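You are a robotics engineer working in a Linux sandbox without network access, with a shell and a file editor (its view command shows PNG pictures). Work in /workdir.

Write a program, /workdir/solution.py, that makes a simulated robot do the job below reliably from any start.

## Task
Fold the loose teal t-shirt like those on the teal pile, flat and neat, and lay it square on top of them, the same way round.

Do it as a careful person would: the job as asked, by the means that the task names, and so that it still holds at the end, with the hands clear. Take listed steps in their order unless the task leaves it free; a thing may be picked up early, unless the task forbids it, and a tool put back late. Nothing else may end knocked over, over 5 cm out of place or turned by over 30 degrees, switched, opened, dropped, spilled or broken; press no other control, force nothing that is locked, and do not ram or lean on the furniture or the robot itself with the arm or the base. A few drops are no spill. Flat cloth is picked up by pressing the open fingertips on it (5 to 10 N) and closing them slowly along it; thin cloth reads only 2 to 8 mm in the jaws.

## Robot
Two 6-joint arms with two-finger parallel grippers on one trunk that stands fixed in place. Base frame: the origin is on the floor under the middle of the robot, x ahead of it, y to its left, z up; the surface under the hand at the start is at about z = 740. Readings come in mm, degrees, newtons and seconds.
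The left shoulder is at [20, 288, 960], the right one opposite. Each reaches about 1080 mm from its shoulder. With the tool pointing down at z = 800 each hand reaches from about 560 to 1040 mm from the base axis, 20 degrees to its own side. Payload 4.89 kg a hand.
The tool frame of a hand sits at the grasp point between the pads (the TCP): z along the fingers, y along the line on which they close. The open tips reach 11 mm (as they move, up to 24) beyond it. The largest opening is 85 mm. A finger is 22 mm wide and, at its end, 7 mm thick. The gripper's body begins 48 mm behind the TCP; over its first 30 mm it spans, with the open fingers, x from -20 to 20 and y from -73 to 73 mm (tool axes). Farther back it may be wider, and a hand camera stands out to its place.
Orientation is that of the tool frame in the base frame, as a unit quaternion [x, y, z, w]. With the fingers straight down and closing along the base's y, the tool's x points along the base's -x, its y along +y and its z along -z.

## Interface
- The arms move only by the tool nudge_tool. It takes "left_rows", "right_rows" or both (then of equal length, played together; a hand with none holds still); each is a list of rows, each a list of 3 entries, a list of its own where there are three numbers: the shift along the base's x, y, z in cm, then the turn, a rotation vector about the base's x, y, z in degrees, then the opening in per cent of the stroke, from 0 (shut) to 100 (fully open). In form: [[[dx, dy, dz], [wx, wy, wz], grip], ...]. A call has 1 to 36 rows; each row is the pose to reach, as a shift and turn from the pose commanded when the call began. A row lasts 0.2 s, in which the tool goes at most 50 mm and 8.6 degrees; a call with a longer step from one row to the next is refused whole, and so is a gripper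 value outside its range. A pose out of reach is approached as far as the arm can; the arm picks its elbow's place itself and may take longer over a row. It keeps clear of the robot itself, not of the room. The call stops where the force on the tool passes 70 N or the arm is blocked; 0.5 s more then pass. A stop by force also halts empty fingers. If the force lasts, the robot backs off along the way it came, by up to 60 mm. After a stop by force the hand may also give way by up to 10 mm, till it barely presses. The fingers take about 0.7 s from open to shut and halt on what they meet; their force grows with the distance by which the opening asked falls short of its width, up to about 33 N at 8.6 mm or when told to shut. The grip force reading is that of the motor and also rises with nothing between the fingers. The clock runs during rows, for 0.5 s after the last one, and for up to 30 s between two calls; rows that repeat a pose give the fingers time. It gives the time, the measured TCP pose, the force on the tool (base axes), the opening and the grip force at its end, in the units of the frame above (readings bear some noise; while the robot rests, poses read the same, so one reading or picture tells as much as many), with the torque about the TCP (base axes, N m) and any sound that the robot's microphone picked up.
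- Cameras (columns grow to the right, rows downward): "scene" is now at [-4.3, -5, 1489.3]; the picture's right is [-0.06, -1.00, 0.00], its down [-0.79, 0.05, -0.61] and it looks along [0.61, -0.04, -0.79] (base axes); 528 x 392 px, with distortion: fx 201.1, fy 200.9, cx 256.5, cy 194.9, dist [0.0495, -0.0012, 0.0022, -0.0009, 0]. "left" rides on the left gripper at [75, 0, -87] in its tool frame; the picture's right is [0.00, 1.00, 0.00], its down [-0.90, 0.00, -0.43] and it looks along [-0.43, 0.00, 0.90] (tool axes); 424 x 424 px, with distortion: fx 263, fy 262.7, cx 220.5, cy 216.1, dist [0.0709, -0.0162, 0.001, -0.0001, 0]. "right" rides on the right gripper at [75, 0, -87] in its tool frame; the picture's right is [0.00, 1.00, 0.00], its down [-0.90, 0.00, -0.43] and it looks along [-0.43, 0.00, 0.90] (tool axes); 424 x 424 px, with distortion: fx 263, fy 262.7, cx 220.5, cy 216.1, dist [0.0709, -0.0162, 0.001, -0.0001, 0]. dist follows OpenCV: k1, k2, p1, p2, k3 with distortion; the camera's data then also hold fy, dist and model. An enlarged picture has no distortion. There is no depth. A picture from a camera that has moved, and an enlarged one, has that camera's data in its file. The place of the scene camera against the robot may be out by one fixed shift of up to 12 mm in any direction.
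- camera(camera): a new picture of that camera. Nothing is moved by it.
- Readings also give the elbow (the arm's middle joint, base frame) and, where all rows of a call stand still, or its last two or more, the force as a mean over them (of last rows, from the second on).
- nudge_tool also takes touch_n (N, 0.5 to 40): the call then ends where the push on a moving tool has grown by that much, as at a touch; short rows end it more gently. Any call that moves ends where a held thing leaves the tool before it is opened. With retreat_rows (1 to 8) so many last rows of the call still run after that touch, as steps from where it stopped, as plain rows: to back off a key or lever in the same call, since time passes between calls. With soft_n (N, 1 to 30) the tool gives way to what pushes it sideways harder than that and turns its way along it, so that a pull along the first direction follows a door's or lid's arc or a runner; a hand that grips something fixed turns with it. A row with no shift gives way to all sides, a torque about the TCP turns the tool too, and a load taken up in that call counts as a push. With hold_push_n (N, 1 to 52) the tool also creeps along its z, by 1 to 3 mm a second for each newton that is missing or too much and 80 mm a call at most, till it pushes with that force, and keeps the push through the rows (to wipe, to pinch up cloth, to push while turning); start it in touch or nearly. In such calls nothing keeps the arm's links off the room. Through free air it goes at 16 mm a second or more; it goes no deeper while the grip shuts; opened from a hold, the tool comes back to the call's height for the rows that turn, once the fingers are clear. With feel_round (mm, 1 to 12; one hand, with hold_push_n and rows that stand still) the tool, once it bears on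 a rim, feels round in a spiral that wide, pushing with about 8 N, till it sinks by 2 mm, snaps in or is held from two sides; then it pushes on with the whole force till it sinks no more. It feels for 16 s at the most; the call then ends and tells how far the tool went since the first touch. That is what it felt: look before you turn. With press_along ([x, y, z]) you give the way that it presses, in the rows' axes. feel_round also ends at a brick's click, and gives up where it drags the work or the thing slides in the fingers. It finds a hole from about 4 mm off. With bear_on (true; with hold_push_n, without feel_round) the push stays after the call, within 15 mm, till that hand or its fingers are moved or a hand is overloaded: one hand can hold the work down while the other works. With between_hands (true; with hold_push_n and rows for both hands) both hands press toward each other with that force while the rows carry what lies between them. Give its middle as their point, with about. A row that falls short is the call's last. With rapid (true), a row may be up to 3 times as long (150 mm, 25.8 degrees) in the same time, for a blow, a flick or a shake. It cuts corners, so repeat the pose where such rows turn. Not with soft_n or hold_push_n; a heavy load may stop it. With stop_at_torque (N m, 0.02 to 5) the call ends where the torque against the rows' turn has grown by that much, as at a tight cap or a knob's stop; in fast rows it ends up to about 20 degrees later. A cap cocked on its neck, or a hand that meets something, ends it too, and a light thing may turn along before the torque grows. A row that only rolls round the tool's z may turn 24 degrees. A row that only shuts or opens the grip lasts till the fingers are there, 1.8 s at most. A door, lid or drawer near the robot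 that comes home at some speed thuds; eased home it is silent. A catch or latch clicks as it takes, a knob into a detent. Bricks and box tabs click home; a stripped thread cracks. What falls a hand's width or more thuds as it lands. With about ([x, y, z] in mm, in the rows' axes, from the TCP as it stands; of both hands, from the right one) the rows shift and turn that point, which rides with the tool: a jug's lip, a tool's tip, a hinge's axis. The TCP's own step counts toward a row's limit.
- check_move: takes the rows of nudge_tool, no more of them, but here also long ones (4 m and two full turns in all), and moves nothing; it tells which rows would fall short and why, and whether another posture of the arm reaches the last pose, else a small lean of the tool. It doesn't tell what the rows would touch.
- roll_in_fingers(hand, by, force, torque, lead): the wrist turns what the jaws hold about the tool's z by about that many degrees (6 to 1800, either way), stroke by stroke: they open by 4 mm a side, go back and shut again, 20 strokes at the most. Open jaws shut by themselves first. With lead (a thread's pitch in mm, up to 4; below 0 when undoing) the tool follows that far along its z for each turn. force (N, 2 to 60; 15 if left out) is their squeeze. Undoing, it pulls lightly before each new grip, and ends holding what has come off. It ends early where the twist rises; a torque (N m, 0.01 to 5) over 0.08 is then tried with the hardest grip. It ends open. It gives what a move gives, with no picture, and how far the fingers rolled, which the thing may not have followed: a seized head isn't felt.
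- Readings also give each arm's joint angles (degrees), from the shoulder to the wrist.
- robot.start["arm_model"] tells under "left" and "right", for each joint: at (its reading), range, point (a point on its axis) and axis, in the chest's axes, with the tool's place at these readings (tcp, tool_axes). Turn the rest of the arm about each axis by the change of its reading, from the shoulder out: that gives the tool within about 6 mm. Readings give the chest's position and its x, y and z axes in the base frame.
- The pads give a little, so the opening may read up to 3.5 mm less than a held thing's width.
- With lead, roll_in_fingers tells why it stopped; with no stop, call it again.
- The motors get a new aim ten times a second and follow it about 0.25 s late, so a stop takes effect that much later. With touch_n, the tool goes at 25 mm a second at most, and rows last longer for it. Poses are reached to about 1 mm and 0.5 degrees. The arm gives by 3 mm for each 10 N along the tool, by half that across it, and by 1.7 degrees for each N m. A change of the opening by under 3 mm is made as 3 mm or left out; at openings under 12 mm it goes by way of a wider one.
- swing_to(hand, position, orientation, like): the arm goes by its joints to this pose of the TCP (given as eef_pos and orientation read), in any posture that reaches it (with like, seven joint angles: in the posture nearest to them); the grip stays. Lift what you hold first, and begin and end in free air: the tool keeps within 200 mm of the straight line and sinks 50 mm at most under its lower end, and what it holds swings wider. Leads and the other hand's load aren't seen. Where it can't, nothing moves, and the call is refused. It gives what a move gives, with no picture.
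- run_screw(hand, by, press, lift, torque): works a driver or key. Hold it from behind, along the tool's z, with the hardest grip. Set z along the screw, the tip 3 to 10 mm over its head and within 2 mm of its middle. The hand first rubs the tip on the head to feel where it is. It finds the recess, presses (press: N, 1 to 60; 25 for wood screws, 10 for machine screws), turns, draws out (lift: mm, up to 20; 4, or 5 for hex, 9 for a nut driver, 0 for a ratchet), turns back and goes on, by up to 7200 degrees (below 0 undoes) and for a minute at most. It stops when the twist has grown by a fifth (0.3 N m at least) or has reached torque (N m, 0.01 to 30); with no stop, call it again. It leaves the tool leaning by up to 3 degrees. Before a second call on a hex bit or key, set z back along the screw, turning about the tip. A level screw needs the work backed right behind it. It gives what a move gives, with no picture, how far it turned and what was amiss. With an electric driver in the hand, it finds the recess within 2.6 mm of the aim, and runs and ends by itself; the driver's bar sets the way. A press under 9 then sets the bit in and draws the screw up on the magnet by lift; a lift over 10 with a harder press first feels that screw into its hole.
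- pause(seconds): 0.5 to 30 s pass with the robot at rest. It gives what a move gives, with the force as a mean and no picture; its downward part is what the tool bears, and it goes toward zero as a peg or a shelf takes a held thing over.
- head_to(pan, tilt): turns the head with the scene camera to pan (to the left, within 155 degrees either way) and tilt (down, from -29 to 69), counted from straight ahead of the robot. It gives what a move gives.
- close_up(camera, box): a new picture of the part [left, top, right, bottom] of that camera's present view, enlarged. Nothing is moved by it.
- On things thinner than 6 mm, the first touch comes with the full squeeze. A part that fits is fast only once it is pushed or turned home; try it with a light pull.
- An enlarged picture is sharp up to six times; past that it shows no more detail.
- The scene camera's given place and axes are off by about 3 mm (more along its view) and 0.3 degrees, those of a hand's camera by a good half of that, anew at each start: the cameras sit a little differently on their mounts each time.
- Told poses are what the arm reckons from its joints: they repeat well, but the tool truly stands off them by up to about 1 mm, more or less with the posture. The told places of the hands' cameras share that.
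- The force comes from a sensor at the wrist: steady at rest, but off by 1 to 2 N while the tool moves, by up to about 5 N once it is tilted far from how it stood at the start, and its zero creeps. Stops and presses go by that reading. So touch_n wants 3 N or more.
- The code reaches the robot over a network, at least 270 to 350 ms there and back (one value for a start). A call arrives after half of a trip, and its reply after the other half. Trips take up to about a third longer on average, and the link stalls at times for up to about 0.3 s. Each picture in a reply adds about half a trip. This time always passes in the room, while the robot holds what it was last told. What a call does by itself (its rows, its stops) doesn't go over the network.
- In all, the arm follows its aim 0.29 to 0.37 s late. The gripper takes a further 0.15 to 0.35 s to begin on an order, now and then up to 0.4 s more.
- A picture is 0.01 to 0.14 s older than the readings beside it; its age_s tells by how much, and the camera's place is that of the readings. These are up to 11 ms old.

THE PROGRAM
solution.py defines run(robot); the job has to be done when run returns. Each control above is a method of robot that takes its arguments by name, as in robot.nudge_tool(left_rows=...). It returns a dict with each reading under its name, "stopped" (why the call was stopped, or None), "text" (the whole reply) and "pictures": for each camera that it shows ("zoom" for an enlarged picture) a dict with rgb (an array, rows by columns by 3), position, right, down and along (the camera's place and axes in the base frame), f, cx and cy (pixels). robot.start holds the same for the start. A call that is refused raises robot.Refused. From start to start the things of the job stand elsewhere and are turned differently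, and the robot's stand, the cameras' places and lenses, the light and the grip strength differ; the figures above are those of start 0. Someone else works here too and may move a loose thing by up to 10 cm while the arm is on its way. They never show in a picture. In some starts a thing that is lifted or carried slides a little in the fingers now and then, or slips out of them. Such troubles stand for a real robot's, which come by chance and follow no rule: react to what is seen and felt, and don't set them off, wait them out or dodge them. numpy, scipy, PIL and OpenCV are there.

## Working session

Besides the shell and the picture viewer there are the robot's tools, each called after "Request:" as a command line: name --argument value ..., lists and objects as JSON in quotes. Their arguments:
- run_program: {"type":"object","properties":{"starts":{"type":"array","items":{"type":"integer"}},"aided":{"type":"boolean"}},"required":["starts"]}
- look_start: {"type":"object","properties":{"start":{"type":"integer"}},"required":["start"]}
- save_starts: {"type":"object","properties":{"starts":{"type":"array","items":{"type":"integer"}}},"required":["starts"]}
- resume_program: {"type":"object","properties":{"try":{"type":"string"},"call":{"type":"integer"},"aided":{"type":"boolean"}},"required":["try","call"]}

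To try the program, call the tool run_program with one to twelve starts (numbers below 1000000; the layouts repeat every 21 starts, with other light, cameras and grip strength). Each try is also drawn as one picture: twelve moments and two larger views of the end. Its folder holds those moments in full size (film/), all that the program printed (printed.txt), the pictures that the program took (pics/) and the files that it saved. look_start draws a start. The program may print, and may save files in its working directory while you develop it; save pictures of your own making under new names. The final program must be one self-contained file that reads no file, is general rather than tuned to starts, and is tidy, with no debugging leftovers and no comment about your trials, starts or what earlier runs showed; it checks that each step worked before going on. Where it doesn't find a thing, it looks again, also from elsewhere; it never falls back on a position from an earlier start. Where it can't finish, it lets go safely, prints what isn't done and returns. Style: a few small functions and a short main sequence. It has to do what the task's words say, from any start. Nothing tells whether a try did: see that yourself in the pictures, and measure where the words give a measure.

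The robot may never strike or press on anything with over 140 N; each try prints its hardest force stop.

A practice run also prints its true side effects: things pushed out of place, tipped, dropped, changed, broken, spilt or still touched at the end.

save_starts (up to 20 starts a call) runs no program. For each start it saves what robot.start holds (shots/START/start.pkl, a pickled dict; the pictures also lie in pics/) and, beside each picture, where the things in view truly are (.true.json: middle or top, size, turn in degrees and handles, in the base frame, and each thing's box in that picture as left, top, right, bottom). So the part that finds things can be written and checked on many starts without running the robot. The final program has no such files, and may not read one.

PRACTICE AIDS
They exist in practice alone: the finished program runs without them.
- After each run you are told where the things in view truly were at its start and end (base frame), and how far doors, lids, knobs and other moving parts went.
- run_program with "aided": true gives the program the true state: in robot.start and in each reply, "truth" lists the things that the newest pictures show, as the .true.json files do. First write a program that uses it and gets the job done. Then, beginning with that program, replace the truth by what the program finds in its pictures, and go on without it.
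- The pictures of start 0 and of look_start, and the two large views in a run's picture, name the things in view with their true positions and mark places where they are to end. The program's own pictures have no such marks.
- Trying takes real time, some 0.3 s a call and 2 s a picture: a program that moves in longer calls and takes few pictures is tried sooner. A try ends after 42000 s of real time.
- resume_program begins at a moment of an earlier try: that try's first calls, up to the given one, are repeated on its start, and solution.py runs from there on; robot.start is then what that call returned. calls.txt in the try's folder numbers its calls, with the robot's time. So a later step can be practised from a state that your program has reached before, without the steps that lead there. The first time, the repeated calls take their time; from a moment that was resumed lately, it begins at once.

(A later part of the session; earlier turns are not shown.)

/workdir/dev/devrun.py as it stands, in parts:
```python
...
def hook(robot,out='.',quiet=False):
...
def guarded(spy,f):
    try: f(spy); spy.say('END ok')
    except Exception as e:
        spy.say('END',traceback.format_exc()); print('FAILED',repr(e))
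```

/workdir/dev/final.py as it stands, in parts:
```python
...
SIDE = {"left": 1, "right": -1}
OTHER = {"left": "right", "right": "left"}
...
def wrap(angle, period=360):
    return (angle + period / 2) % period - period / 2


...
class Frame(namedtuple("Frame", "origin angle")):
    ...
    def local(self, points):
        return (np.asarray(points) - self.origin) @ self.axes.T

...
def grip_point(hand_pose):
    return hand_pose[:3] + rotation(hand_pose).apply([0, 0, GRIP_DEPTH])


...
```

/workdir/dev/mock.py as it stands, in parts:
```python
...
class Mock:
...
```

```bash
cd /workdir && cat dev/mock.py dev/rs.py dev/devrun.py dev/kreplay.py
```

```text
"""kinematic mock with crude synthetic pictures; the scene is chosen by the calling function"""
import inspect as insp, sys, os, pickle, json, numpy as np, cv2
import core, devrun
from core import *
TAB={0:(185,450),1:(380,270),2:(280,565),3:(290,520),4:(232,462),5:(236,472),6:(195,515),7:(228,420),8:(470,475),9:(485,360),10:(335,305),11:(183,382),12:(232,412),13:(425,522),14:(432,225),15:(230,530),16:(432,503),17:(280,160),18:(230,612),19:(280,573)}
def pile_of(s):
    if s==14: return Frame(np.array([788.,-701]),-13.5)
    x=[x for x in json.load(open(f'/workdir/shots/{s}/pics/000_scene.true.json'))['things'] if 'folded' in x['name']][0]
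    return Frame(np.array(x['centre'][:2]),x['yaw']+90)
def table_of(s): n,l=TAB[s]; return Table(n,n+722,l-1210,l)
def why(h,P,table):
    reached,middles,radii=arm_shape(h,P); x,y,z=np.moveaxis(middles,-1,0); out=[]
    over=(x+radii>table.near)&(radii>22)&(radii<60)
    if not reached.all(): out.append('reach'+str(P[~reached][0].round().astype(int).tolist()))
    g=least_gap(middles[:,:12],radii[:12],middles[:,32:],radii[32:]).min()
    if g<=25: out.append(f'self{g:.0f}')
    if (over&(z-radii<TABLE_Z+18)).any(): out.append('table')
    toy=over&(y+radii>table.left+110)&(z-radii<np.where(x>table.near+380,1060,810))
    if toy.any(): out.append(f'toy y{(y+radii)[toy].max()-table.left:.0f} x{x[toy].max()-table.near:.0f} z{(z-radii)[toy].min():.0f}')
    if (y-radii<table.right+7).any(): out.append(f'wall{(y-radii).min()-table.right:.0f}')
    if (x+radii>table.far-10).any(): out.append(f'far{table.far-(x+radii).max():.0f}')
    if ((np.hypot(x+30,y)<radii+110)|((x-radii<205)&(z-radii<790))).any(): out.append('body')
    return '('+','.join(out)+')'
class Mock:
    class Refused(Exception): pass
    def __init__(m,s,face):
        m.start=pickle.load(open(f'/workdir/shots/{s}/start.pkl','rb')); m.r={k:v for k,v in m.start.items() if k!='pictures'}
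        m.pile=pile_of(s); m.face=face; m.hem=('left','right')[face]; m.r['stopped']=None; m.gap=(999,''); m.table=table_of(s); m.bad=set(); m.strip=m.stacked=False; m.n=0; m.slip=eval(os.environ.get('SLIP','(0,0)')); m.empty=None; m.r['text']='clock'
        t=json.load(open(f'/workdir/shots/{s}/pics/000_scene.true.json'))['things'][0]; m.centre=np.array(t['centre'][:2]); m.h1=np.array(t['own_corners'][0][:2])
        m.heap=np.array(json.load(open(f'/workdir/shots/{s}/pics/000_scene.true.json'))['things'][0]['corners'])[:,:2]
    def head_to(m,**k): m.r['clock']+=2; return dict(m.r)
    def pause(m,seconds): m.r['clock']+=seconds+.8; return dict(m.r)
    def nudge_tool(m,**k):
        for h in SIDE:
            rows=k.get(h+'_rows')
            if not rows: continue
            assert len(rows)<=36
            P=np.array([[0,0,0]]+[r[0] for r in rows])*10; R=Rotation.from_rotvec([[0,0,0]]+[r[1] for r in rows],degrees=True)
            f=3 if k.get('rapid') else 1
            assert np.linalg.norm(np.diff(P,axis=0),axis=1).max()<=50*f and np.degrees((R[1:]*R[:-1].inv()).magnitude()).max()<=8.6*f,'row too long'
            if k.get('touch_n')==3.5: P*=.5
            m.r[h+'_eef_pos']=list(m.r[h+'_eef_pos']+P[-1]); m.r[h+'_orientation']=list((R[-1]*Rotation.from_quat(m.r[h+'_orientation'])).as_quat())
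            m.r[h+'_gripper_width']=round(max(4.2,rows[-1][2]*.85),1); n=len(rows)
        m.r['clock']+=n*.2+.9
        st={f.function:f.frame.f_locals for f in insp.stack(0)}; who=[f for f in st if f not in('nudge_tool','call','play','send','feel','<genexpr>','move','look','pinch','pinch_places','shut','let_go')][0]
        B={h:np.array([r.get(h,st['send']['self'].poses[h]) for r in st['send']['rows']]) for h in SIDE}
        g=least_gap(*arm_shape('left',B['left'])[1:],*arm_shape('right',B['right'])[1:]).min(); m.gap=min(m.gap,(round(g),who))
        for h in SIDE:
            if h+'_rows' in k and not allowed(h,B[h],m.table._replace(far=m.table.far+5,right=m.table.right-5)).all(): m.bad.add(h[0]+':'+who+why(h,B[h],m.table))
        m.strip|=who=='turn_over'
        m.strip&=who!='take_lowest'
        m.stacked=(m.stacked or who=='check_stack') and who!='take_lowest'
        m.n+=1; m.r['stopped']=None
        if m.n==m.slip[0]:
            if m.slip[1] not in st['send']['self'].holding: raise SystemError('nothing held')
            m.r[m.slip[1]+'_gripper_width']=.3; m.r['stopped']=f'({m.slip[1]} hand): the held thing left the tool'; print('slip in',who,end=' ')
        if who=='slide_pile' and 'move' in st and st['move']['speed']==110:
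            L=st['slide_pile']; m.pile=Frame(m.pile.origin+L['shift']*m.pile.axes[L['axis']],m.pile.angle); print('push',L['axis'],round(L['shift']),end=' ')
        return dict(m.r)
    def camera(m,camera):
        m.r['clock']+=.7
        p=dict(m.start['pictures'][camera])
        if camera!='scene':
            R=Rotation.from_quat(m.r[camera+'_orientation']); p['position']=m.r[camera+'_eef_pos']+R.apply([75,0,-87])
            p['right'],p['down'],p['along']=R.apply([[0,1,0],[-.902,0,-.432],[-.432,0,.902]])
        else:
            a=np.radians(36); p['right'],p['down'],p['along']=np.array([[0,-1,0],[-np.sin(a),0,-np.cos(a)],[np.cos(a),0,-np.sin(a)]])
        im=np.zeros_like(p['rgb']); im[:]=(120,88,60)
        def poly(P,z=None,c=(35,75,80)):
            P=np.array(P,float)
            if z is not None: P=np.c_[P,np.full(len(P),z)]
            P=np.vstack([np.linspace(a,b,30) for a,b in zip(P,np.roll(P,-1,0))]); P=P[(P-p['position'])@p['along']>30]
            if len(P)>2: cv2.fillPoly(im,[np.int32(np.stack(project(p,P),-1))],c)
        def packet(fr,z):
            poly(fr.world(FOLDED),z); poly(fr.world(box(-85,30,185)),z,(220,215,190)); poly(fr.world(box(-50,20,150)),z,(200,100,40))
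        packet(m.pile,PILE_Z)
        if m.stacked: packet(m.pile,PILE_Z+8); poly(m.pile.world(box(-85,30,182)),STACK_Z,(220,215,190)); poly(m.pile.world(box(-50,20,150)),STACK_Z,(200,100,40))
        st={f.function:f.frame.f_locals for f in insp.stack()}
        pos={h:np.array(m.r[h+'_eef_pos']) for h in SIDE}
        if 'take_lowest' in st:
            t=pos[st['take_lowest']['holder']]
            for a in range(0,180,20):
                u=np.r_[unit(a),0]*70; poly([t,t+u-[0,0,600],t-[0,0,700],t-u-[0,0,600]])
        elif 'hem_hand_of' in st:
            a,b=pos[m.hem],pos[OTHER[m.hem]]
            poly([a+(b-a)*f-[0,0,d] for f,d in [(0,0),(.3,190),(.33,400),(.75,320),(.9,190),(1,0)]])
        elif 'take_shoulder' in st:
            L=st['take_shoulder']; sd=L['side']; c=np.array([L['x']-15,L['y']-190*sd]); f=Frame(Frame(c,138*sd).world(-CUFF*[1,-sd]),138*sd); poly(f.world(OUTLINE),744)
        elif 'take_hem' in st:
            L=st['take_hem']; poly(L['frame'].moved([5,4]).world(L['outline']),745)
        elif 'look_at_shirt' in st and m.strip:
            poly(st['look_at_shirt']['frame'].world(np.clip(OUTLINE,[0,-131],[999,131])),745)
        elif 'look_at_shirt' in st:
            f=st['look_at_shirt']['frame']; far=np.sign(f.axes[1,0])
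            poly(f.world(np.c_[OUTLINE[:,0],far*np.maximum(OUTLINE[:,1],-128)]),745)
            if m.face: poly(f.world(box(150,220,150)),745,(200,100,40))
            m.face^=camera=='right'
        elif 'look_at_packet' in st: poly(st['look_at_packet']['fold'].world(box(0,345,270)),750)
        elif 'look_at_pile' in st or 'check_stack' in st or 'pile_has_moved' in st or m.stacked: pass
        else:
            poly(m.centre+np.array([unit(a)*105 for a in range(0,360,20)]),748); u=m.h1-m.centre; poly([m.h1,m.centre+u[::-1]*[.4,-.4],m.centre-u[::-1]*[.4,-.4]],748)
        p['rgb']=im
        return {'pictures':{camera:p}}
    def extra(m,st,poly,packet): return False
if __name__=='__main__':
    for k in ('HOLD_SPAN','HOLD_DEPTH','ARCH'):
        if k in os.environ: setattr(core,k,eval(os.environ[k]))
    for s in (map(int,sys.argv[1:]) if sys.argv[1:] else range(20)):
        for face in eval(os.environ.get('FACES','[0]')):
            os.environ.get('V') and __import__('variants').use(s); out=f'/tmp/mock/{s}_{face}'; os.makedirs(out,exist_ok=True); m=Mock(s,face)
            spy=devrun.hook(m,out,quiet=True); print(s,face,end=' '); devrun.guarded(spy,core.run); print(round(spy.clock),m.gap,*[b for b in m.bad if '()' not in b])
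"""resume experiments: the first line of queue.txt gives the variant"""
import core,devrun,numpy as np,re,os,fcntl
from core import *
ST={334:(Table(275,1005,-640,580),Frame(np.array([546.,-381]),-3.5),Frame(np.array([462.,170]),87.3),89.5),
    318:(Table(285,1005,-690,520),Frame(np.array([607.,-360]),18.5),Frame(np.array([458.,178]),88.6),89.0),
    323:(Table(495,1215,-755,465),Frame(np.array([700.,-345]),17.2),Frame(np.array([652.,93]),87.6),87.6),
    333:(Table(230,960,-595,615),Frame(np.array([484.,-365]),6.3),Frame(np.array([440.,178]),85.3),88.4)}
def pop():
    with open('/workdir/dev/queue.txt','r+') as f:
        fcntl.flock(f,fcntl.LOCK_EX); L=f.read().split('\n'); f.seek(0); f.write('\n'.join(L[1:])); f.truncate()
    return L[0]
def make(spy):
    rig=Rig.__new__(Rig); rig.robot=spy; rig.readings=dict(spy.start); rig.holding=set()
    rig.poses={h:pose((0,0),0,opening=85) for h in SIDE}; rig.note(spy.start)
    rig.table,rig.pile,fold,facing=ST[devrun.start_no()]; rig.home=rig.pile; rig.carried=False; rig.pile_under_shirt=None
    return rig,fold,facing
def lay(rig,facing,offset,V):
    points=np.array([grip_point(rig.poses[hand])[:2] for hand in SIDE])
    start,span=Frame(points.mean(0),facing),np.linalg.norm(points[0]-points[1])+V.get('extra',3)
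    tilts,twists=inward_tilts(rig.poses,start),{hand:rig.poses[hand][5]-facing for hand in SIDE}
    def between(first,last,share,z):
        frame=Frame(*(a+(b-a)*share for a,b in zip(first,last)))
        return fold_holds(rig,frame,z,span,tilts,twists)
    further=inward_tilts(between(*laying_frames(rig.pile),0,CARRY_Z),rig.pile)["left"]-tilts["left"]
    swing=0.6*np.clip(further,0,26); core.trace("swing",further,tilts)
    top,end=laying_frames(rig.pile,offset,swing); top=top.moved([V.get('top',0),0])
    rig.move(raised(rig.poses,30),*[between(start,top,share,CARRY_Z) for share in np.linspace(0,1,6)],speed=190,rest=3)
    pile_has_moved(rig)
    descent=V.get('descent',((0,CARRY_Z-35),(0.5,(CARRY_Z+RELEASE_Z)/2-12),(1,RELEASE_Z)))
    rig.move(*[between(top,end,share,z) for share,z in descent],speed=V.get('speed',160))
def go(spy):
    line=pop(); V=eval(f'dict({line})'); spy.say('variant',line); print('variant',line)
    rig,fold,facing=make(spy)
    core.HOLD_SPAN=V.get('span',146.); core.fold_holds.__defaults__=(core.HOLD_SPAN,None,None); core.HOLD_DEPTH=V.get('depth',20.)
    lay(rig,facing,take_packet(rig,fold,facing),V)
    check_stack(rig)
"""dev hooks around core"""
import os, time, pickle, traceback, numpy as np, cv2
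import core
np.set_printoptions(precision=1, suppress=True, linewidth=200, legacy='1.25')
class Spy:
    def __init__(s,robot):
        s._r=robot; s.cap=9999; s.start=robot.start; s.Refused=robot.Refused; s.n=0; s.truth=robot.start.get('truth'); s.clock=robot.start.get('clock',0); s.t0=time.time()
    def __getattr__(s,name):
        f=getattr(s._r,name)
        def call(**k):
            if s.clock>s.cap: raise SystemError('time cap')
            r=f(**k); s.n+=1
            if 'truth' in r: s.truth=r['truth']
            s.clock=r.get('clock',s.clock)
            return r
        return call
def draw(plan,marks=(),outline=None):
    im=sum(cv2.remap(np.float32(s.picture['rgb']),*core.project(s.picture,plan.points),1)*(w==plan.weights.max(0))[...,None] for s,w in zip(plan.sights,plan.weights))
    im=np.uint8(np.clip(im*1.25,0,255)); im[~plan.cloth&~plan.bare]//=2
    im=cv2.resize(im,None,fx=2,fy=2); px=lambda p:np.int32(np.round((np.asarray(p)-plan.corner)[...,::-1]/core.CELL*2+.5))
    for p in px(plan.edge())[::2]: im[p[1],p[0]]=(0,255,0)
    if outline is not None: cv2.polylines(im,[px(outline)],True,(255,0,0),1)
    for m,c in zip(marks,[(255,255,0),(255,0,255),(255,255,255),(0,255,255)]*3): cv2.circle(im,tuple(px(m)),3,c,-1)
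    return im[::-1,::-1,::-1]
def fmt(x):
    if isinstance(x,core.Frame): return f'Frame({np.round(x.origin)},{x.angle:.1f})'
    if isinstance(x,(float,np.floating)): return f'{x:.2f}'
    return str(x)
def hook(robot,out='.',quiet=False):
    spy=Spy(robot); log=open(f'{out}/log.txt','w'); 
    def say(*a): print(f'[{spy.n} {spy.clock:.0f}s {time.time()-spy.t0:.0f}]',*a,file=log,flush=True)
    def trace(*what,rig=None,reply=None,plan=None,marks=(),outline=None,truth=False,shoot=(),keep=None):
        if reply is not None:
            extra=[l for l in reply['text'].split('\n') if not l.startswith(('clock','left_','right_','chest','head','left joints','right joints'))]
            say('  .',*[f"{h[0]}{np.round(rig.poses[h][:6]).astype(int).tolist()} w{rig.width(h)} F{reply[h+'_force']}" for h in core.SIDE],*(['!!']+extra if extra else [])); return
        for c in shoot: rig.picture(c)
        say(*map(fmt,what))
        if plan is not None: cv2.imwrite(f"{out}/v{spy.n:03d}_{what[0].replace(' ','_')}.png",draw(plan,marks,outline))
        if truth and spy.truth:
            for t in spy.truth:
                if 'loose' in t['name']: say('    T',{k:(np.array(v).astype(int).tolist() if isinstance(v,list) else v) for k,v in t.items() if k not in('name','box')})
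        if keep: pickle.dump(keep,open(f'{out}/{what[0]}.pkl','wb'))
    core.trace=trace
    if not hasattr(core.Rig,'_pic'): core.Rig._pic=core.Rig.picture
    def picture(self,camera):
        s=core.Rig._pic(self,camera)
        if not quiet: pickle.dump((s.picture,dict(self.poses),self.table,spy.truth),open(f'{out}/s{spy.n:03d}_{camera}.pkl','wb'))
        return s
    core.Rig.picture=picture
    spy.say=say
    return spy
def start_no():
    import re
    return int(re.findall(r'start(\d+)',os.getcwd())[-1])
def guarded(spy,f):
    try: f(spy); spy.say('END ok')
    except Exception as e:
        spy.say('END',traceback.format_exc()); print('FAILED',repr(e))
"""kreplay.py DIRS: kinematic replay of a pure run from its pictures -> log.txt, s*.pkl"""
import sys,glob,json,pickle,os,inspect,numpy as np,cv2,core,devrun
from core import *
def load(f):
    p=json.load(open(f[:-3]+'json')); p['rgb']=cv2.imread(f)[...,::-1].copy(); return p
def hand_of(p):
    A=np.array([p['right'],p['down'],p['along']]); B=np.array([[0,1,0],[-.902,0,-.432],[-.432,0,.902]])
    R=Rotation.from_matrix(A.T@B); return np.array(p['position'])-R.apply([75,0,-87]),R
class K:
    class Refused(Exception): pass
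    def __init__(m,d):
        fs=sorted(glob.glob(d+'/pics/*.png')); m.q=[f for f in fs if '/000_' not in f]
        pics={f.split('_')[-1][:-4]:load(f) for f in fs if '/000_' in f}; m.r={'clock':0,'stopped':None,'text':''}
        for h in SIDE:
            x,R=hand_of(pics[h]); m.r.update({h+'_eef_pos':list(x),h+'_orientation':list(R.as_quat()),h+'_gripper_width':85.,h+'_force':[]})
        m.start={**m.r,'pictures':pics}; m.calls=[l.split() for l in open(d+'/calls.txt')]; m.i=0; m.short=set(eval(os.environ.get('SHORT','[]')))
    def head_to(m,**k): m.i+=1; return dict(m.r)
    def nudge_tool(m,**k):
        for h in SIDE:
            rows=k.get(h+'_rows')
            if not rows: continue
            P=np.array(rows[-1][0])*10*(.5 if k.get('touch_n')==3.5 else 1); R=Rotation.from_rotvec(rows[-1][1],degrees=True)
            m.r[h+'_eef_pos']=list(m.r[h+'_eef_pos']+P); m.r[h+'_orientation']=list((R*Rotation.from_quat(m.r[h+'_orientation'])).as_quat())
            m.r[h+'_gripper_width']=round(max(4.2,rows[-1][2]*.85),1)
        if m.i<len(m.calls) and m.calls[m.i][3]=='nudge_tool': m.r['clock']=float(m.calls[m.i][1]); m.i+=1; m.r['text']=''
        else: m.r['text']='EXTRA CALL'
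        return dict(m.r)
    def camera(m,camera):
        skipped=0
        while m.calls[m.i][3]!='camera': m.i+=1; skipped+=1
        m.r['clock']=float(m.calls[m.i][1]); m.i+=1
        f=m.q.pop(0); p=load(f); off=0 if camera=='scene' else np.linalg.norm(hand_of(p)[0]-m.r[camera+'_eef_pos'])
        m.say('    pic',os.path.basename(f),'call',m.i,*(['SKIPPED',skipped] if skipped else []),*(['OFF',round(off)] if off>12 else []))
        if camera not in f: raise SystemError('other camera '+f)
        return {'pictures':{camera:p}}
if __name__=='__main__':
  for d in sys.argv[1:]:
    m=K(d); spy=devrun.hook(m,d); m.say=spy.say; tr=core.trace; core.trace=lambda *w,shoot=(),tr=tr,**k:tr(*w,**k)
    devrun.guarded(spy,core.run); print(d,m.i,len(m.calls))
```

```bash
cd /workdir/dev && for d in ../runs/026_start350 ../runs/026_start353 ../runs/026_start337; do echo $d; ls $d | tr '\n' ' '; echo; grep -n -A12 "half Frame" $d/log.txt | head -40 | cut -c1-200; done; ls ../runs | grep -E "^(015|020)" | tr '\n' ' '
```

```text
../runs/026_start350
calls.txt film film.png log.txt pics printed.txt s002_left.pkl s003_right.pkl s006_left.pkl s010_scene.pkl s011_right.pkl s013_right.pkl s018_scene.pkl s022_right.pkl s029_left.pkl s036_left.pkl s037_right.pkl s043_left.pkl s044_right.pkl s050_right.pkl s055_right.pkl s060_right.pkl s062_right.pkl solution.py v003_survey.png v006_tip.png v022_cuff.png v029_spread.png v037_both_sides.png v037_one_side.png v044_both_sides.png 
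64:[44 122s 1] half Frame([589. -69.],267.9) 366.43 32.07
65-[45 128s 1]   . l[483, -428, 766, 3, -12, -82] w54.0 F[] r[668, -441, 766, -12, 6, -2] w54.0 F[] !! 
66-[46 131s 1]   . l[483, -428, 766, 3, -12, -82] w4.2 F[] r[668, -441, 766, -12, 6, -2] w4.2 F[] !! 
67-[47 139s 2]   . l[495, 200, 788, 21, -22, -82] w4.2 F[] r[688, 194, 788, 16, -24, -2] w4.2 F[] !! 
68-[47 139s 2] flap
69-[48 141s 2]   . l[495, 200, 788, 21, -22, -82] w28.0 F[] r[688, 194, 788, 16, -24, -2] w28.0 F[] !! 
70-[49 147s 2]   . l[440, 400, 1150, 0, 0, 0] w85.0 F[] r[694, -693, 1200, 3, -1, 0] w85.0 F[] !! 
71-[49 147s 2]     pic 070_right.png call 50
72-[50 147s 2] pile Frame([ 786. -702.],-13.6) Frame([ 785. -702.],-13.9) 0.85
73-[50 147s 3] push 1 330.00
74-[51 154s 3]   . l[440, 400, 1150, 0, 0, 0] w85.0 F[] r[740, -884, 801, 0, 0, -104] w85.0 F[] !! 
75-[52 157s 3]   . l[440, 400, 1150, 0, 0, 0] w85.0 F[] r[740, -884, 756, 0, 0, -104] w85.0 F[] !! 
76-[53 161s 3]   . l[440, 400, 1150, 0, 0, 0] w85.0 F[] r[828, -531, 756, 0, 0, -104] w85.0 F[] !! 
../runs/026_start353
calls.txt film film.png log.txt pics printed.txt s002_left.pkl s003_right.pkl s006_left.pkl s010_scene.pkl s011_right.pkl s013_right.pkl s018_scene.pkl s023_scene.pkl s024_left.pkl s026_left.pkl s031_scene.pkl s036_scene.pkl s037_right.pkl s039_right.pkl s044_scene.pkl s049_scene.pkl s050_left.pkl s052_left.pkl s057_scene.pkl s061_right.pkl s068_left.pkl s075_left.pkl s076_right.pkl s082_left.pkl s083_right.pkl s089_right.pkl s094_right.pkl s096_left.pkl s100_right.pkl s105_right.pkl s113_right.pkl s115_left.pkl s116_right.pkl s123_scene.pkl s124_left.pkl s126_left.pkl s133_scene.pkl s134_right.pkl s136_right.pkl s141_scene.pkl s145_right.pkl s152_left.pkl s159_left.pkl s160_right.pkl s165_left.pkl s166_right.pkl s169_right.pkl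 s173_scene.pkl s174_left.pkl s176_left.pkl s181_scene.pkl s186_scene.pkl s187_right.pkl s189_right.pkl s194_scene.pkl s199_scene.pkl s200_left.pkl s202_left.pkl s207_scene.pkl s212_scene.pkl s213_right.pkl s215_right.pkl s220_scene.pkl solution.py v003_survey.png v006_tip.png v061_cuff.png v068_spread.png v076_both_sides.png v076_one_side.png v083_both_sides.png v096_packet.png v105_stacked.png v116_survey.png v145_cuff.png v152_spread.png v160_both_sides.png v160_one_side.png v166_survey.png v169_tip.png 
115:[83 232s 2] half Frame([ 474. -119.],266.9) 368.20 39.06
116-[84 238s 2]   . l[375, -474, 767, -27, -24, 47] w54.0 F[] r[547, -494, 767, -24, 7, -3] w54.0 F[] !! 
117-[85 244s 2]   . l[375, -474, 767, -27, -24, 47] w4.2 F[] r[547, -494, 767, -24, 7, -3] w4.2 F[] !! 
118-[86 251s 2]   . l[395, 148, 788, -2, -30, 47] w4.2 F[] r[578, 139, 788, -2, -30, -3] w4.2 F[] !! 
119-[86 251s 2] flap
120-[87 253s 2]   . l[395, 148, 788, -2, -30, 47] w28.0 F[] r[578, 139, 788, -2, -30, -3] w28.0 F[] !! 
121-[88 260s 2]   . l[440, 400, 1150, 0, 0, 0] w85.0 F[] r[463, -759, 1200, 1, 0, 0] w85.0 F[] !! 
122-[88 260s 2]     pic 115_right.png call 89
123-[89 260s 2] pile Frame([ 530. -761.],12.0) Frame([ 530. -760.],11.9) 0.85
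124-[89 260s 2] push 1 225.00
125-[90 266s 2]   . l[440, 400, 1150, 0, 0, 0] w85.0 F[] r[569, -945, 802, -1, 4, -78] w85.0 F[] !! 
126-[91 268s 2]   . l[440, 400, 1150, 0, 0, 0] w85.0 F[] r[569, -945, 757, -1, 4, -78] w85.0 F[] !! 
127-[92 272s 2]   . l[440, 400, 1150, 0, 0, 0] w85.0 F[] r[515, -692, 757, -1, 4, -78] w85.0 F[] !! 
../runs/026_start337
calls.txt film film.png log.txt pics printed.txt s002_left.pkl s003_right.pkl s006_left.pkl s010_scene.pkl s011_right.pkl s013_right.pkl s018_scene.pkl s022_right.pkl s029_left.pkl s036_left.pkl s037_right.pkl s043_left.pkl s044_right.pkl s050_right.pkl s055_right.pkl s060_right.pkl s062_left.pkl s066_right.pkl s070_right.pkl s075_right.pkl s080_right.pkl solution.py v003_survey.png v006_tip.png v022_cuff.png v029_spread.png v037_both_sides.png v037_one_side.png v044_both_sides.png v062_packet.png v070_stacked.png 
64:[44 122s 2] half Frame([534.  -8.],267.4) 368.62 50.13
65-[45 128s 2]   . l[434, -373, 766, -8, 2, 27] w54.0 F[] r[612, -383, 767, -24, 7, -3] w54.0 F[] !! 
66-[46 132s 2]   . l[434, -373, 766, -8, 2, 27] w4.2 F[] r[612, -383, 767, -24, 7, -3] w4.2 F[] !! 
67-[47 139s 2]   . l[450, 248, 787, 11, -30, 27] w4.2 F[] r[633, 236, 789, 12, -18, -3] w4.2 F[] !! 
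68-[47 139s 2] flap
69-[48 141s 2]   . l[450, 248, 787, 11, -30, 27] w28.0 F[] r[633, 236, 789, 12, -18, -3] w28.0 F[] !! 
70-[49 147s 2]   . l[440, 400, 1150, 0, 0, 0] w85.0 F[] r[579, -607, 1200, 1, 0, 0] w85.0 F[] !! 
71-[49 147s 2]     pic 070_right.png call 50
72-[50 147s 2] pile Frame([ 647. -607.],-9.2) Frame([ 647. -607.],-9.0) 0.86
73-[50 147s 2] push 1 255.00
74-[51 152s 2]   . l[440, 400, 1150, 0, 0, 0] w85.0 F[] r[618, -795, 802, 1, 8, 81] w85.0 F[] !! 
75-[52 155s 2]   . l[440, 400, 1150, 0, 0, 0] w85.0 F[] r[618, -795, 757, 1, 8, 81] w85.0 F[] !! 
76-[53 159s 2]   . l[440, 400, 1150, 0, 0, 0] w85.0 F[] r[663, -509, 757, 1, 8, 81] w85.0 F[] !! 
015_start294 015_start295 015_start296 015_start298 015_start300 015_start301 015_start303 015_start304 015_start306 015_start307 015_start308 015_start311 020_start316 020_start318 020_start320 020_start323 020_start325 020_start326 020_start329 020_start330 020_start331 020_start332 020_start333 020_start334 
```

```bash
cd /workdir/dev && cat > t24.py <<'E'
"""yaw of the jaws from the fold line in both turn_overs, by layout (mock)"""
import mock,io,contextlib
from mock import *
t0=core.turn_over
def turn(rig,line,**k):
    out=[]
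    for h in SIDE:
        g=line.local(grip_point(rig.poses[h])[:2]); o=line.local(grip_point(rig.poses[OTHER[h]])[:2])
        d=wrap(rig.poses[h][5]-line.angle-90,180)
        out.append(f"{h[0]} d={d*np.sign(g[1]-o[1]):4.0f} lean={rig.poses[h][3:5].round()}")
    R.append(' '.join(out)); return t0(rig,line,**k)
core.turn_over=turn
for s in range(20):
    for face in (0,1):
        R=[]; m=Mock(s,face); os.makedirs('/tmp/mock/x',exist_ok=True); spy=devrun.hook(m,'/tmp/mock/x',quiet=True)
        tr=core.trace; core.trace=lambda *w,plan=None,shoot=(),tr=tr,**k:tr(*w,**k)
        with contextlib.redirect_stdout(io.StringIO()): devrun.guarded(spy,core.run)
        print(s,face,' | '.join(R),flush=True)
        if not os.environ.get('BOTH'): break
E
time python t24.py
```

```text
0 0 l d=   3 lean=[0. 0.] r d=  -3 lean=[-0. -0.] | l d=   0 lean=[0. 6.] r d=  -0 lean=[0. 6.]
1 0 l d=   3 lean=[0. 0.] r d=  -3 lean=[0. 0.] | l d= -20 lean=[-19.  -0.] r d=  -0 lean=[-30.   7.]
2 0 l d=   3 lean=[0. 0.] r d=  -3 lean=[0. 0.] | l d=   0 lean=[-6.  6.] r d=   0 lean=[0. 6.]
3 0 l d=   3 lean=[0. 0.] r d=  -3 lean=[0. 0.] | l d=  -0 lean=[0. 6.] r d=   0 lean=[0. 6.]
4 0 l d=   3 lean=[0. 0.] r d=  -3 lean=[0. 0.] | l d=   0 lean=[0. 6.] r d=   0 lean=[0. 6.]
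5 0 l d=   3 lean=[0. 0.] r d=  -3 lean=[-0. -0.] | l d=  -0 lean=[0. 6.] r d=   0 lean=[-6.  6.]
6 0 l d=   3 lean=[0. 0.] r d=  -3 lean=[0. 0.] | l d=  -0 lean=[0. 6.] r d=   0 lean=[0. 6.]
7 0 l d=   3 lean=[0. 0.] r d=  -3 lean=[0. 0.] | l d=  -0 lean=[0. 6.] r d=   0 lean=[0. 6.]
8 0 l d=   3 lean=[0. 0.] r d=   7 lean=[ 3. 12.] | l d=   0 lean=[18.  5.] r d=  -0 lean=[18.  5.]
9 0 l d=   3 lean=[0. 0.] r d=  27 lean=[ 6. 10.] | l d=  -0 lean=[24.  5.] r d=   0 lean=[30.  5.]
10 0 l d=   3 lean=[0. 0.] r d=  -3 lean=[0. 0.] | l d= -10 lean=[-31.   2.] r d=  -0 lean=[-42.   8.]
11 0 l d=   3 lean=[0. 6.] r d=  -3 lean=[0. 0.] | l d=  -0 lean=[0. 6.] r d=   0 lean=[-6.  6.]
12 0 l d=   3 lean=[0. 0.] r d=  -3 lean=[0. 0.] | l d=   0 lean=[0. 6.] r d=   0 lean=[0. 6.]
13 0 l d=   3 lean=[0. 0.] r d=  -3 lean=[ 0. 12.] | l d=  -0 lean=[0. 6.] r d=   0 lean=[6. 6.]
14 0 l d=   3 lean=[0. 0.] r d=  -3 lean=[0. 0.] | l d= -60 lean=[-12. -14.] r d=  -0 lean=[-18.   7.]
15 0 l d=   3 lean=[0. 0.] r d=  -3 lean=[0. 0.] | l d=   0 lean=[0. 6.] r d=   0 lean=[0. 6.]
16 0 l d=   3 lean=[0. 0.] r d=  -3 lean=[0. 0.] | l d=  -0 lean=[0. 6.] r d=   0 lean=[0. 6.]
17 0 l d=   3 lean=[0. 0.] r d=  -3 lean=[0. 0.] | l d= -50 lean=[-27. -24.] r d=  -0 lean=[-18.   7.]
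18 0 l d=   3 lean=[0. 0.] r d=  -3 lean=[0. 0.] | l d=  -0 lean=[0. 6.] r d=   0 lean=[0. 6.]
19 0 l d=   3 lean=[0. 0.] r d=  -3 lean=[0. 0.] | l d=   0 lean=[0. 6.] r d=   0 lean=[0. 6.]
real	0m43.493s
user	0m42.401s
sys	0m1.247s
```

```bash
cd /workdir/dev && cat t23.py mont.py; for s in 316 325 329 332; do grep -A3 "half Frame" ../runs/020_start$s/log.txt | head -2 | cut -c1-160; done; ls ../runs/026_start350/pics | grep png | sed -n 15,40p | tr '\n' ' '; ls ../runs/020_start329/*.png ../runs/020_start316/*.png ../runs/020_start325/*.png
```

```text
import sys,re,glob,pickle,numpy as np,geo,cv2
from core import *
out=[]
def view(f,z,fr):
    p,poses,tab,truth=pickle.load(open(f,'rb')); plan=Plan([Sight(p,poses)],tab,z); pr=print_near(plan,fr,70)
    A,B=np.meshgrid(np.arange(210,-210,-2.),np.arange(180,-180,-2.),indexing='ij'); P=np.dstack([fr.world(np.dstack([A,B])),0*A+z])
    im=cv2.remap(p['rgb'],*project(p,P),cv2.INTER_AREA); g=np.float32(im); im=np.uint8(np.clip((g/np.median(g[30:170,30:140,1]))**.9*135,0,255))
    return (round(print_width(plan,pr)),round(wrap(pr.angle-fr.angle))) if pr else (0,0),im
def F(s): m=re.findall(r'Frame\(\[(.*?)\],(.*?)\)',s)[-1]; return Frame(np.array(m[0].split(),float),float(m[1]))
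for run in sys.argv[1:]:
  for d in sorted(glob.glob(f'../runs/{run}_start*')):
    pile=pk=None
    for l in open(d+'/log.txt'):
        m=re.match(r'\[(\d+) .*?\] (\w+)',l)
        if not m: continue
        n=int(m[1]); last=lambda c:max(f for f in glob.glob(f'{d}/s*_{c}.pkl') if int(f.split('/')[-1][1:4])<=n)
        if m[2]=='pile': pile=F(l)
        if m[2]=='packet': pk=view(last('left'),765,F(l).moved([188,0]))
        if m[2]=='stacked':
            st=view(last('right'),797,pile); k=int(d.split('start')[1])
            cv2.putText(pk[1],'%d L%d %d %d'%(k,k%21,*pk[0]),(3,205),0,.45,(255,0,0),1); cv2.putText(st[1],'%d'%st[0][0],(3,205),0,.45,(255,0,0),1)
            out.append((st[0][0],run,k,pk[0],np.vstack([pk[1],st[1]])))
out.sort(key=lambda o:o[0])
for o in out: print(*o[:-1],end=' | ')
ims=[o[-1] for o in out][:33]; c=11; ims+=[ims[0]*0]*(-len(ims)%c); geo.save('/tmp/a.png',np.vstack([np.hstack(ims[i:i+c]) for i in range(0,len(ims),c)]))
import sys,glob
from PIL import Image, ImageDraw
# usage: mont.py out cols width files...
out,cols,w=sys.argv[1],int(sys.argv[2]),int(sys.argv[3]); fs=sys.argv[4:]
import pickle,os,numpy as np
sys.path.insert(0,'/workdir/dev')
def load(f):
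    im=Image.fromarray(pickle.load(open(f,'rb'))[0]['rgb']) if f.endswith('pkl') else Image.open(f).convert('RGB')
    im=im.point(lambda v:int(255*(v/255)**0.7))
    if os.environ.get('CROP'):
        c=[float(x) for x in os.environ['CROP'].split(',')]; im=im.crop((c[0]*im.width,c[1]*im.height,c[2]*im.width,c[3]*im.height))
    return im
ims=[load(f) for f in fs]
h=max(int(w*min(i.height/i.width,0.85)) for i in ims) if len({i.size for i in ims})>1 else int(w*ims[0].height/ims[0].width)
W=Image.new('RGB',(cols*w,h*((len(fs)+cols-1)//cols)))
for k,(f,i) in enumerate(zip(fs,ims)):
    sc=min(w/i.width,h/i.height); i=i.resize((int(i.width*sc),int(i.height*sc)),Image.LANCZOS)
    p=f.split('/'); run=[x for x in p if '_start' in x]
    ImageDraw.Draw(i).text((3,3),(run[0]+' ' if run else '')+p[-1][:-4],fill=(255,0,0))
    W.paste(i,((k%cols)*w,(k//cols)*h))
W.save(out)
[44 127s 1] half Frame([532.   3.],268.2) 368.85 42.03
[45 133s 1]   . l[434, -364, 767, -8, 4, 18] w54.4 F[-0.5, 0.5, 4.3] r[617, -370, 767, -24, 7, -2] w54.4 F[0.2, -0.3, 1.7]
[44 118s 1] half Frame([480.  47.],268.3) 371.15 47.85
[45 123s 1]   . l[553, -329, 767, 12, 6, -2] w53.9 F[-2.2, 0.1, 3.0] r[375, -312, 767, 19, -31, -62] w53.9 F[-0.1, 0.2, -1.0]
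[44 123s 1] half Frame([584. -55.],269.3) 365.81 36.10
[45 129s 1]   . l[492, -412, 768, -15, -19, 59] w53.2 F[0.0, -0.7, 1.3] r[676, -424, 768, -18, 7, 0] w54.3 F[-1.0, -0.2, 1.8]
[44 115s 1] half Frame([ 469. -121.],266.8) 371.58 45.84
[45 123s 1]   . l[376, -477, 768, -31, -28, 47] w55.2 F[-2.3, -1.9, -1.8] r[534, -499, 765, 0, 6, -183] w53.6 F[-0.4, -0.3, 4.0]
060_left.png 061_right.png 070_right.png 077_right.png 092_right.png 098_right.png 100_left.png 101_right.png 105_left.png 110_scene.png 111_right.png 113_scene.png 114_right.png 116_right.png 124_scene.png 125_left.png 127_left.png 133_scene.png 137_right.png 146_left.png 154_left.png 155_right.png 162_left.png 163_right.png 170_right.png 176_right.png ../runs/020_start316/film.png
../runs/020_start316/v003_survey.png
../runs/020_start316/v006_tip.png
../runs/020_start316/v022_cuff.png
../runs/020_start316/v029_spread.png
../runs/020_start316/v037_both_sides.png
../runs/020_start316/v037_one_side.png
../runs/020_start316/v044_both_sides.png
../runs/020_start316/v062_packet.png
../runs/020_start316/v070_stacked.png
../runs/020_start325/film.png
../runs/020_start325/v003_survey.png
../runs/020_start325/v006_tip.png
../runs/020_start325/v022_cuff.png
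../runs/020_start325/v029_spread.png
../runs/020_start325/v037_both_sides.png
../runs/020_start325/v037_one_side.png
../runs/020_start325/v044_both_sides.png
../runs/020_start325/v057_packet.png
../runs/020_start325/v065_stacked.png
../runs/020_start329/film.png
../runs/020_start329/v003_survey.png
../runs/020_start329/v006_tip.png
../runs/020_start329/v022_cuff.png
../runs/020_start329/v029_spread.png
../runs/020_start329/v037_both_sides.png
../runs/020_start329/v037_one_side.png
../runs/020_start329/v044_both_sides.png
../runs/020_start329/v062_packet.png
../runs/020_start329/v070_stacked.png
```

```bash
cd /workdir/dev && R=../runs; CROP=0.15,0.1,0.85,0.8 python mont.py /tmp/a.png 4 400 $R/020_start316/s062_left.pkl $R/020_start325/s057_left.pkl $R/020_start329/s062_left.pkl $R/026_start353/s096_left.pkl $R/020_start316/s070_right.pkl $R/020_start325/s065_right.pkl $R/020_start329/s070_right.pkl $R/026_start353/s105_right.pkl $R/026_start337/s062_left.pkl $R/026_start337/s070_right.pkl $R/026_start350/pics/100_left.png $R/026_start350/pics/105_left.png
```

```text
(no output)
```

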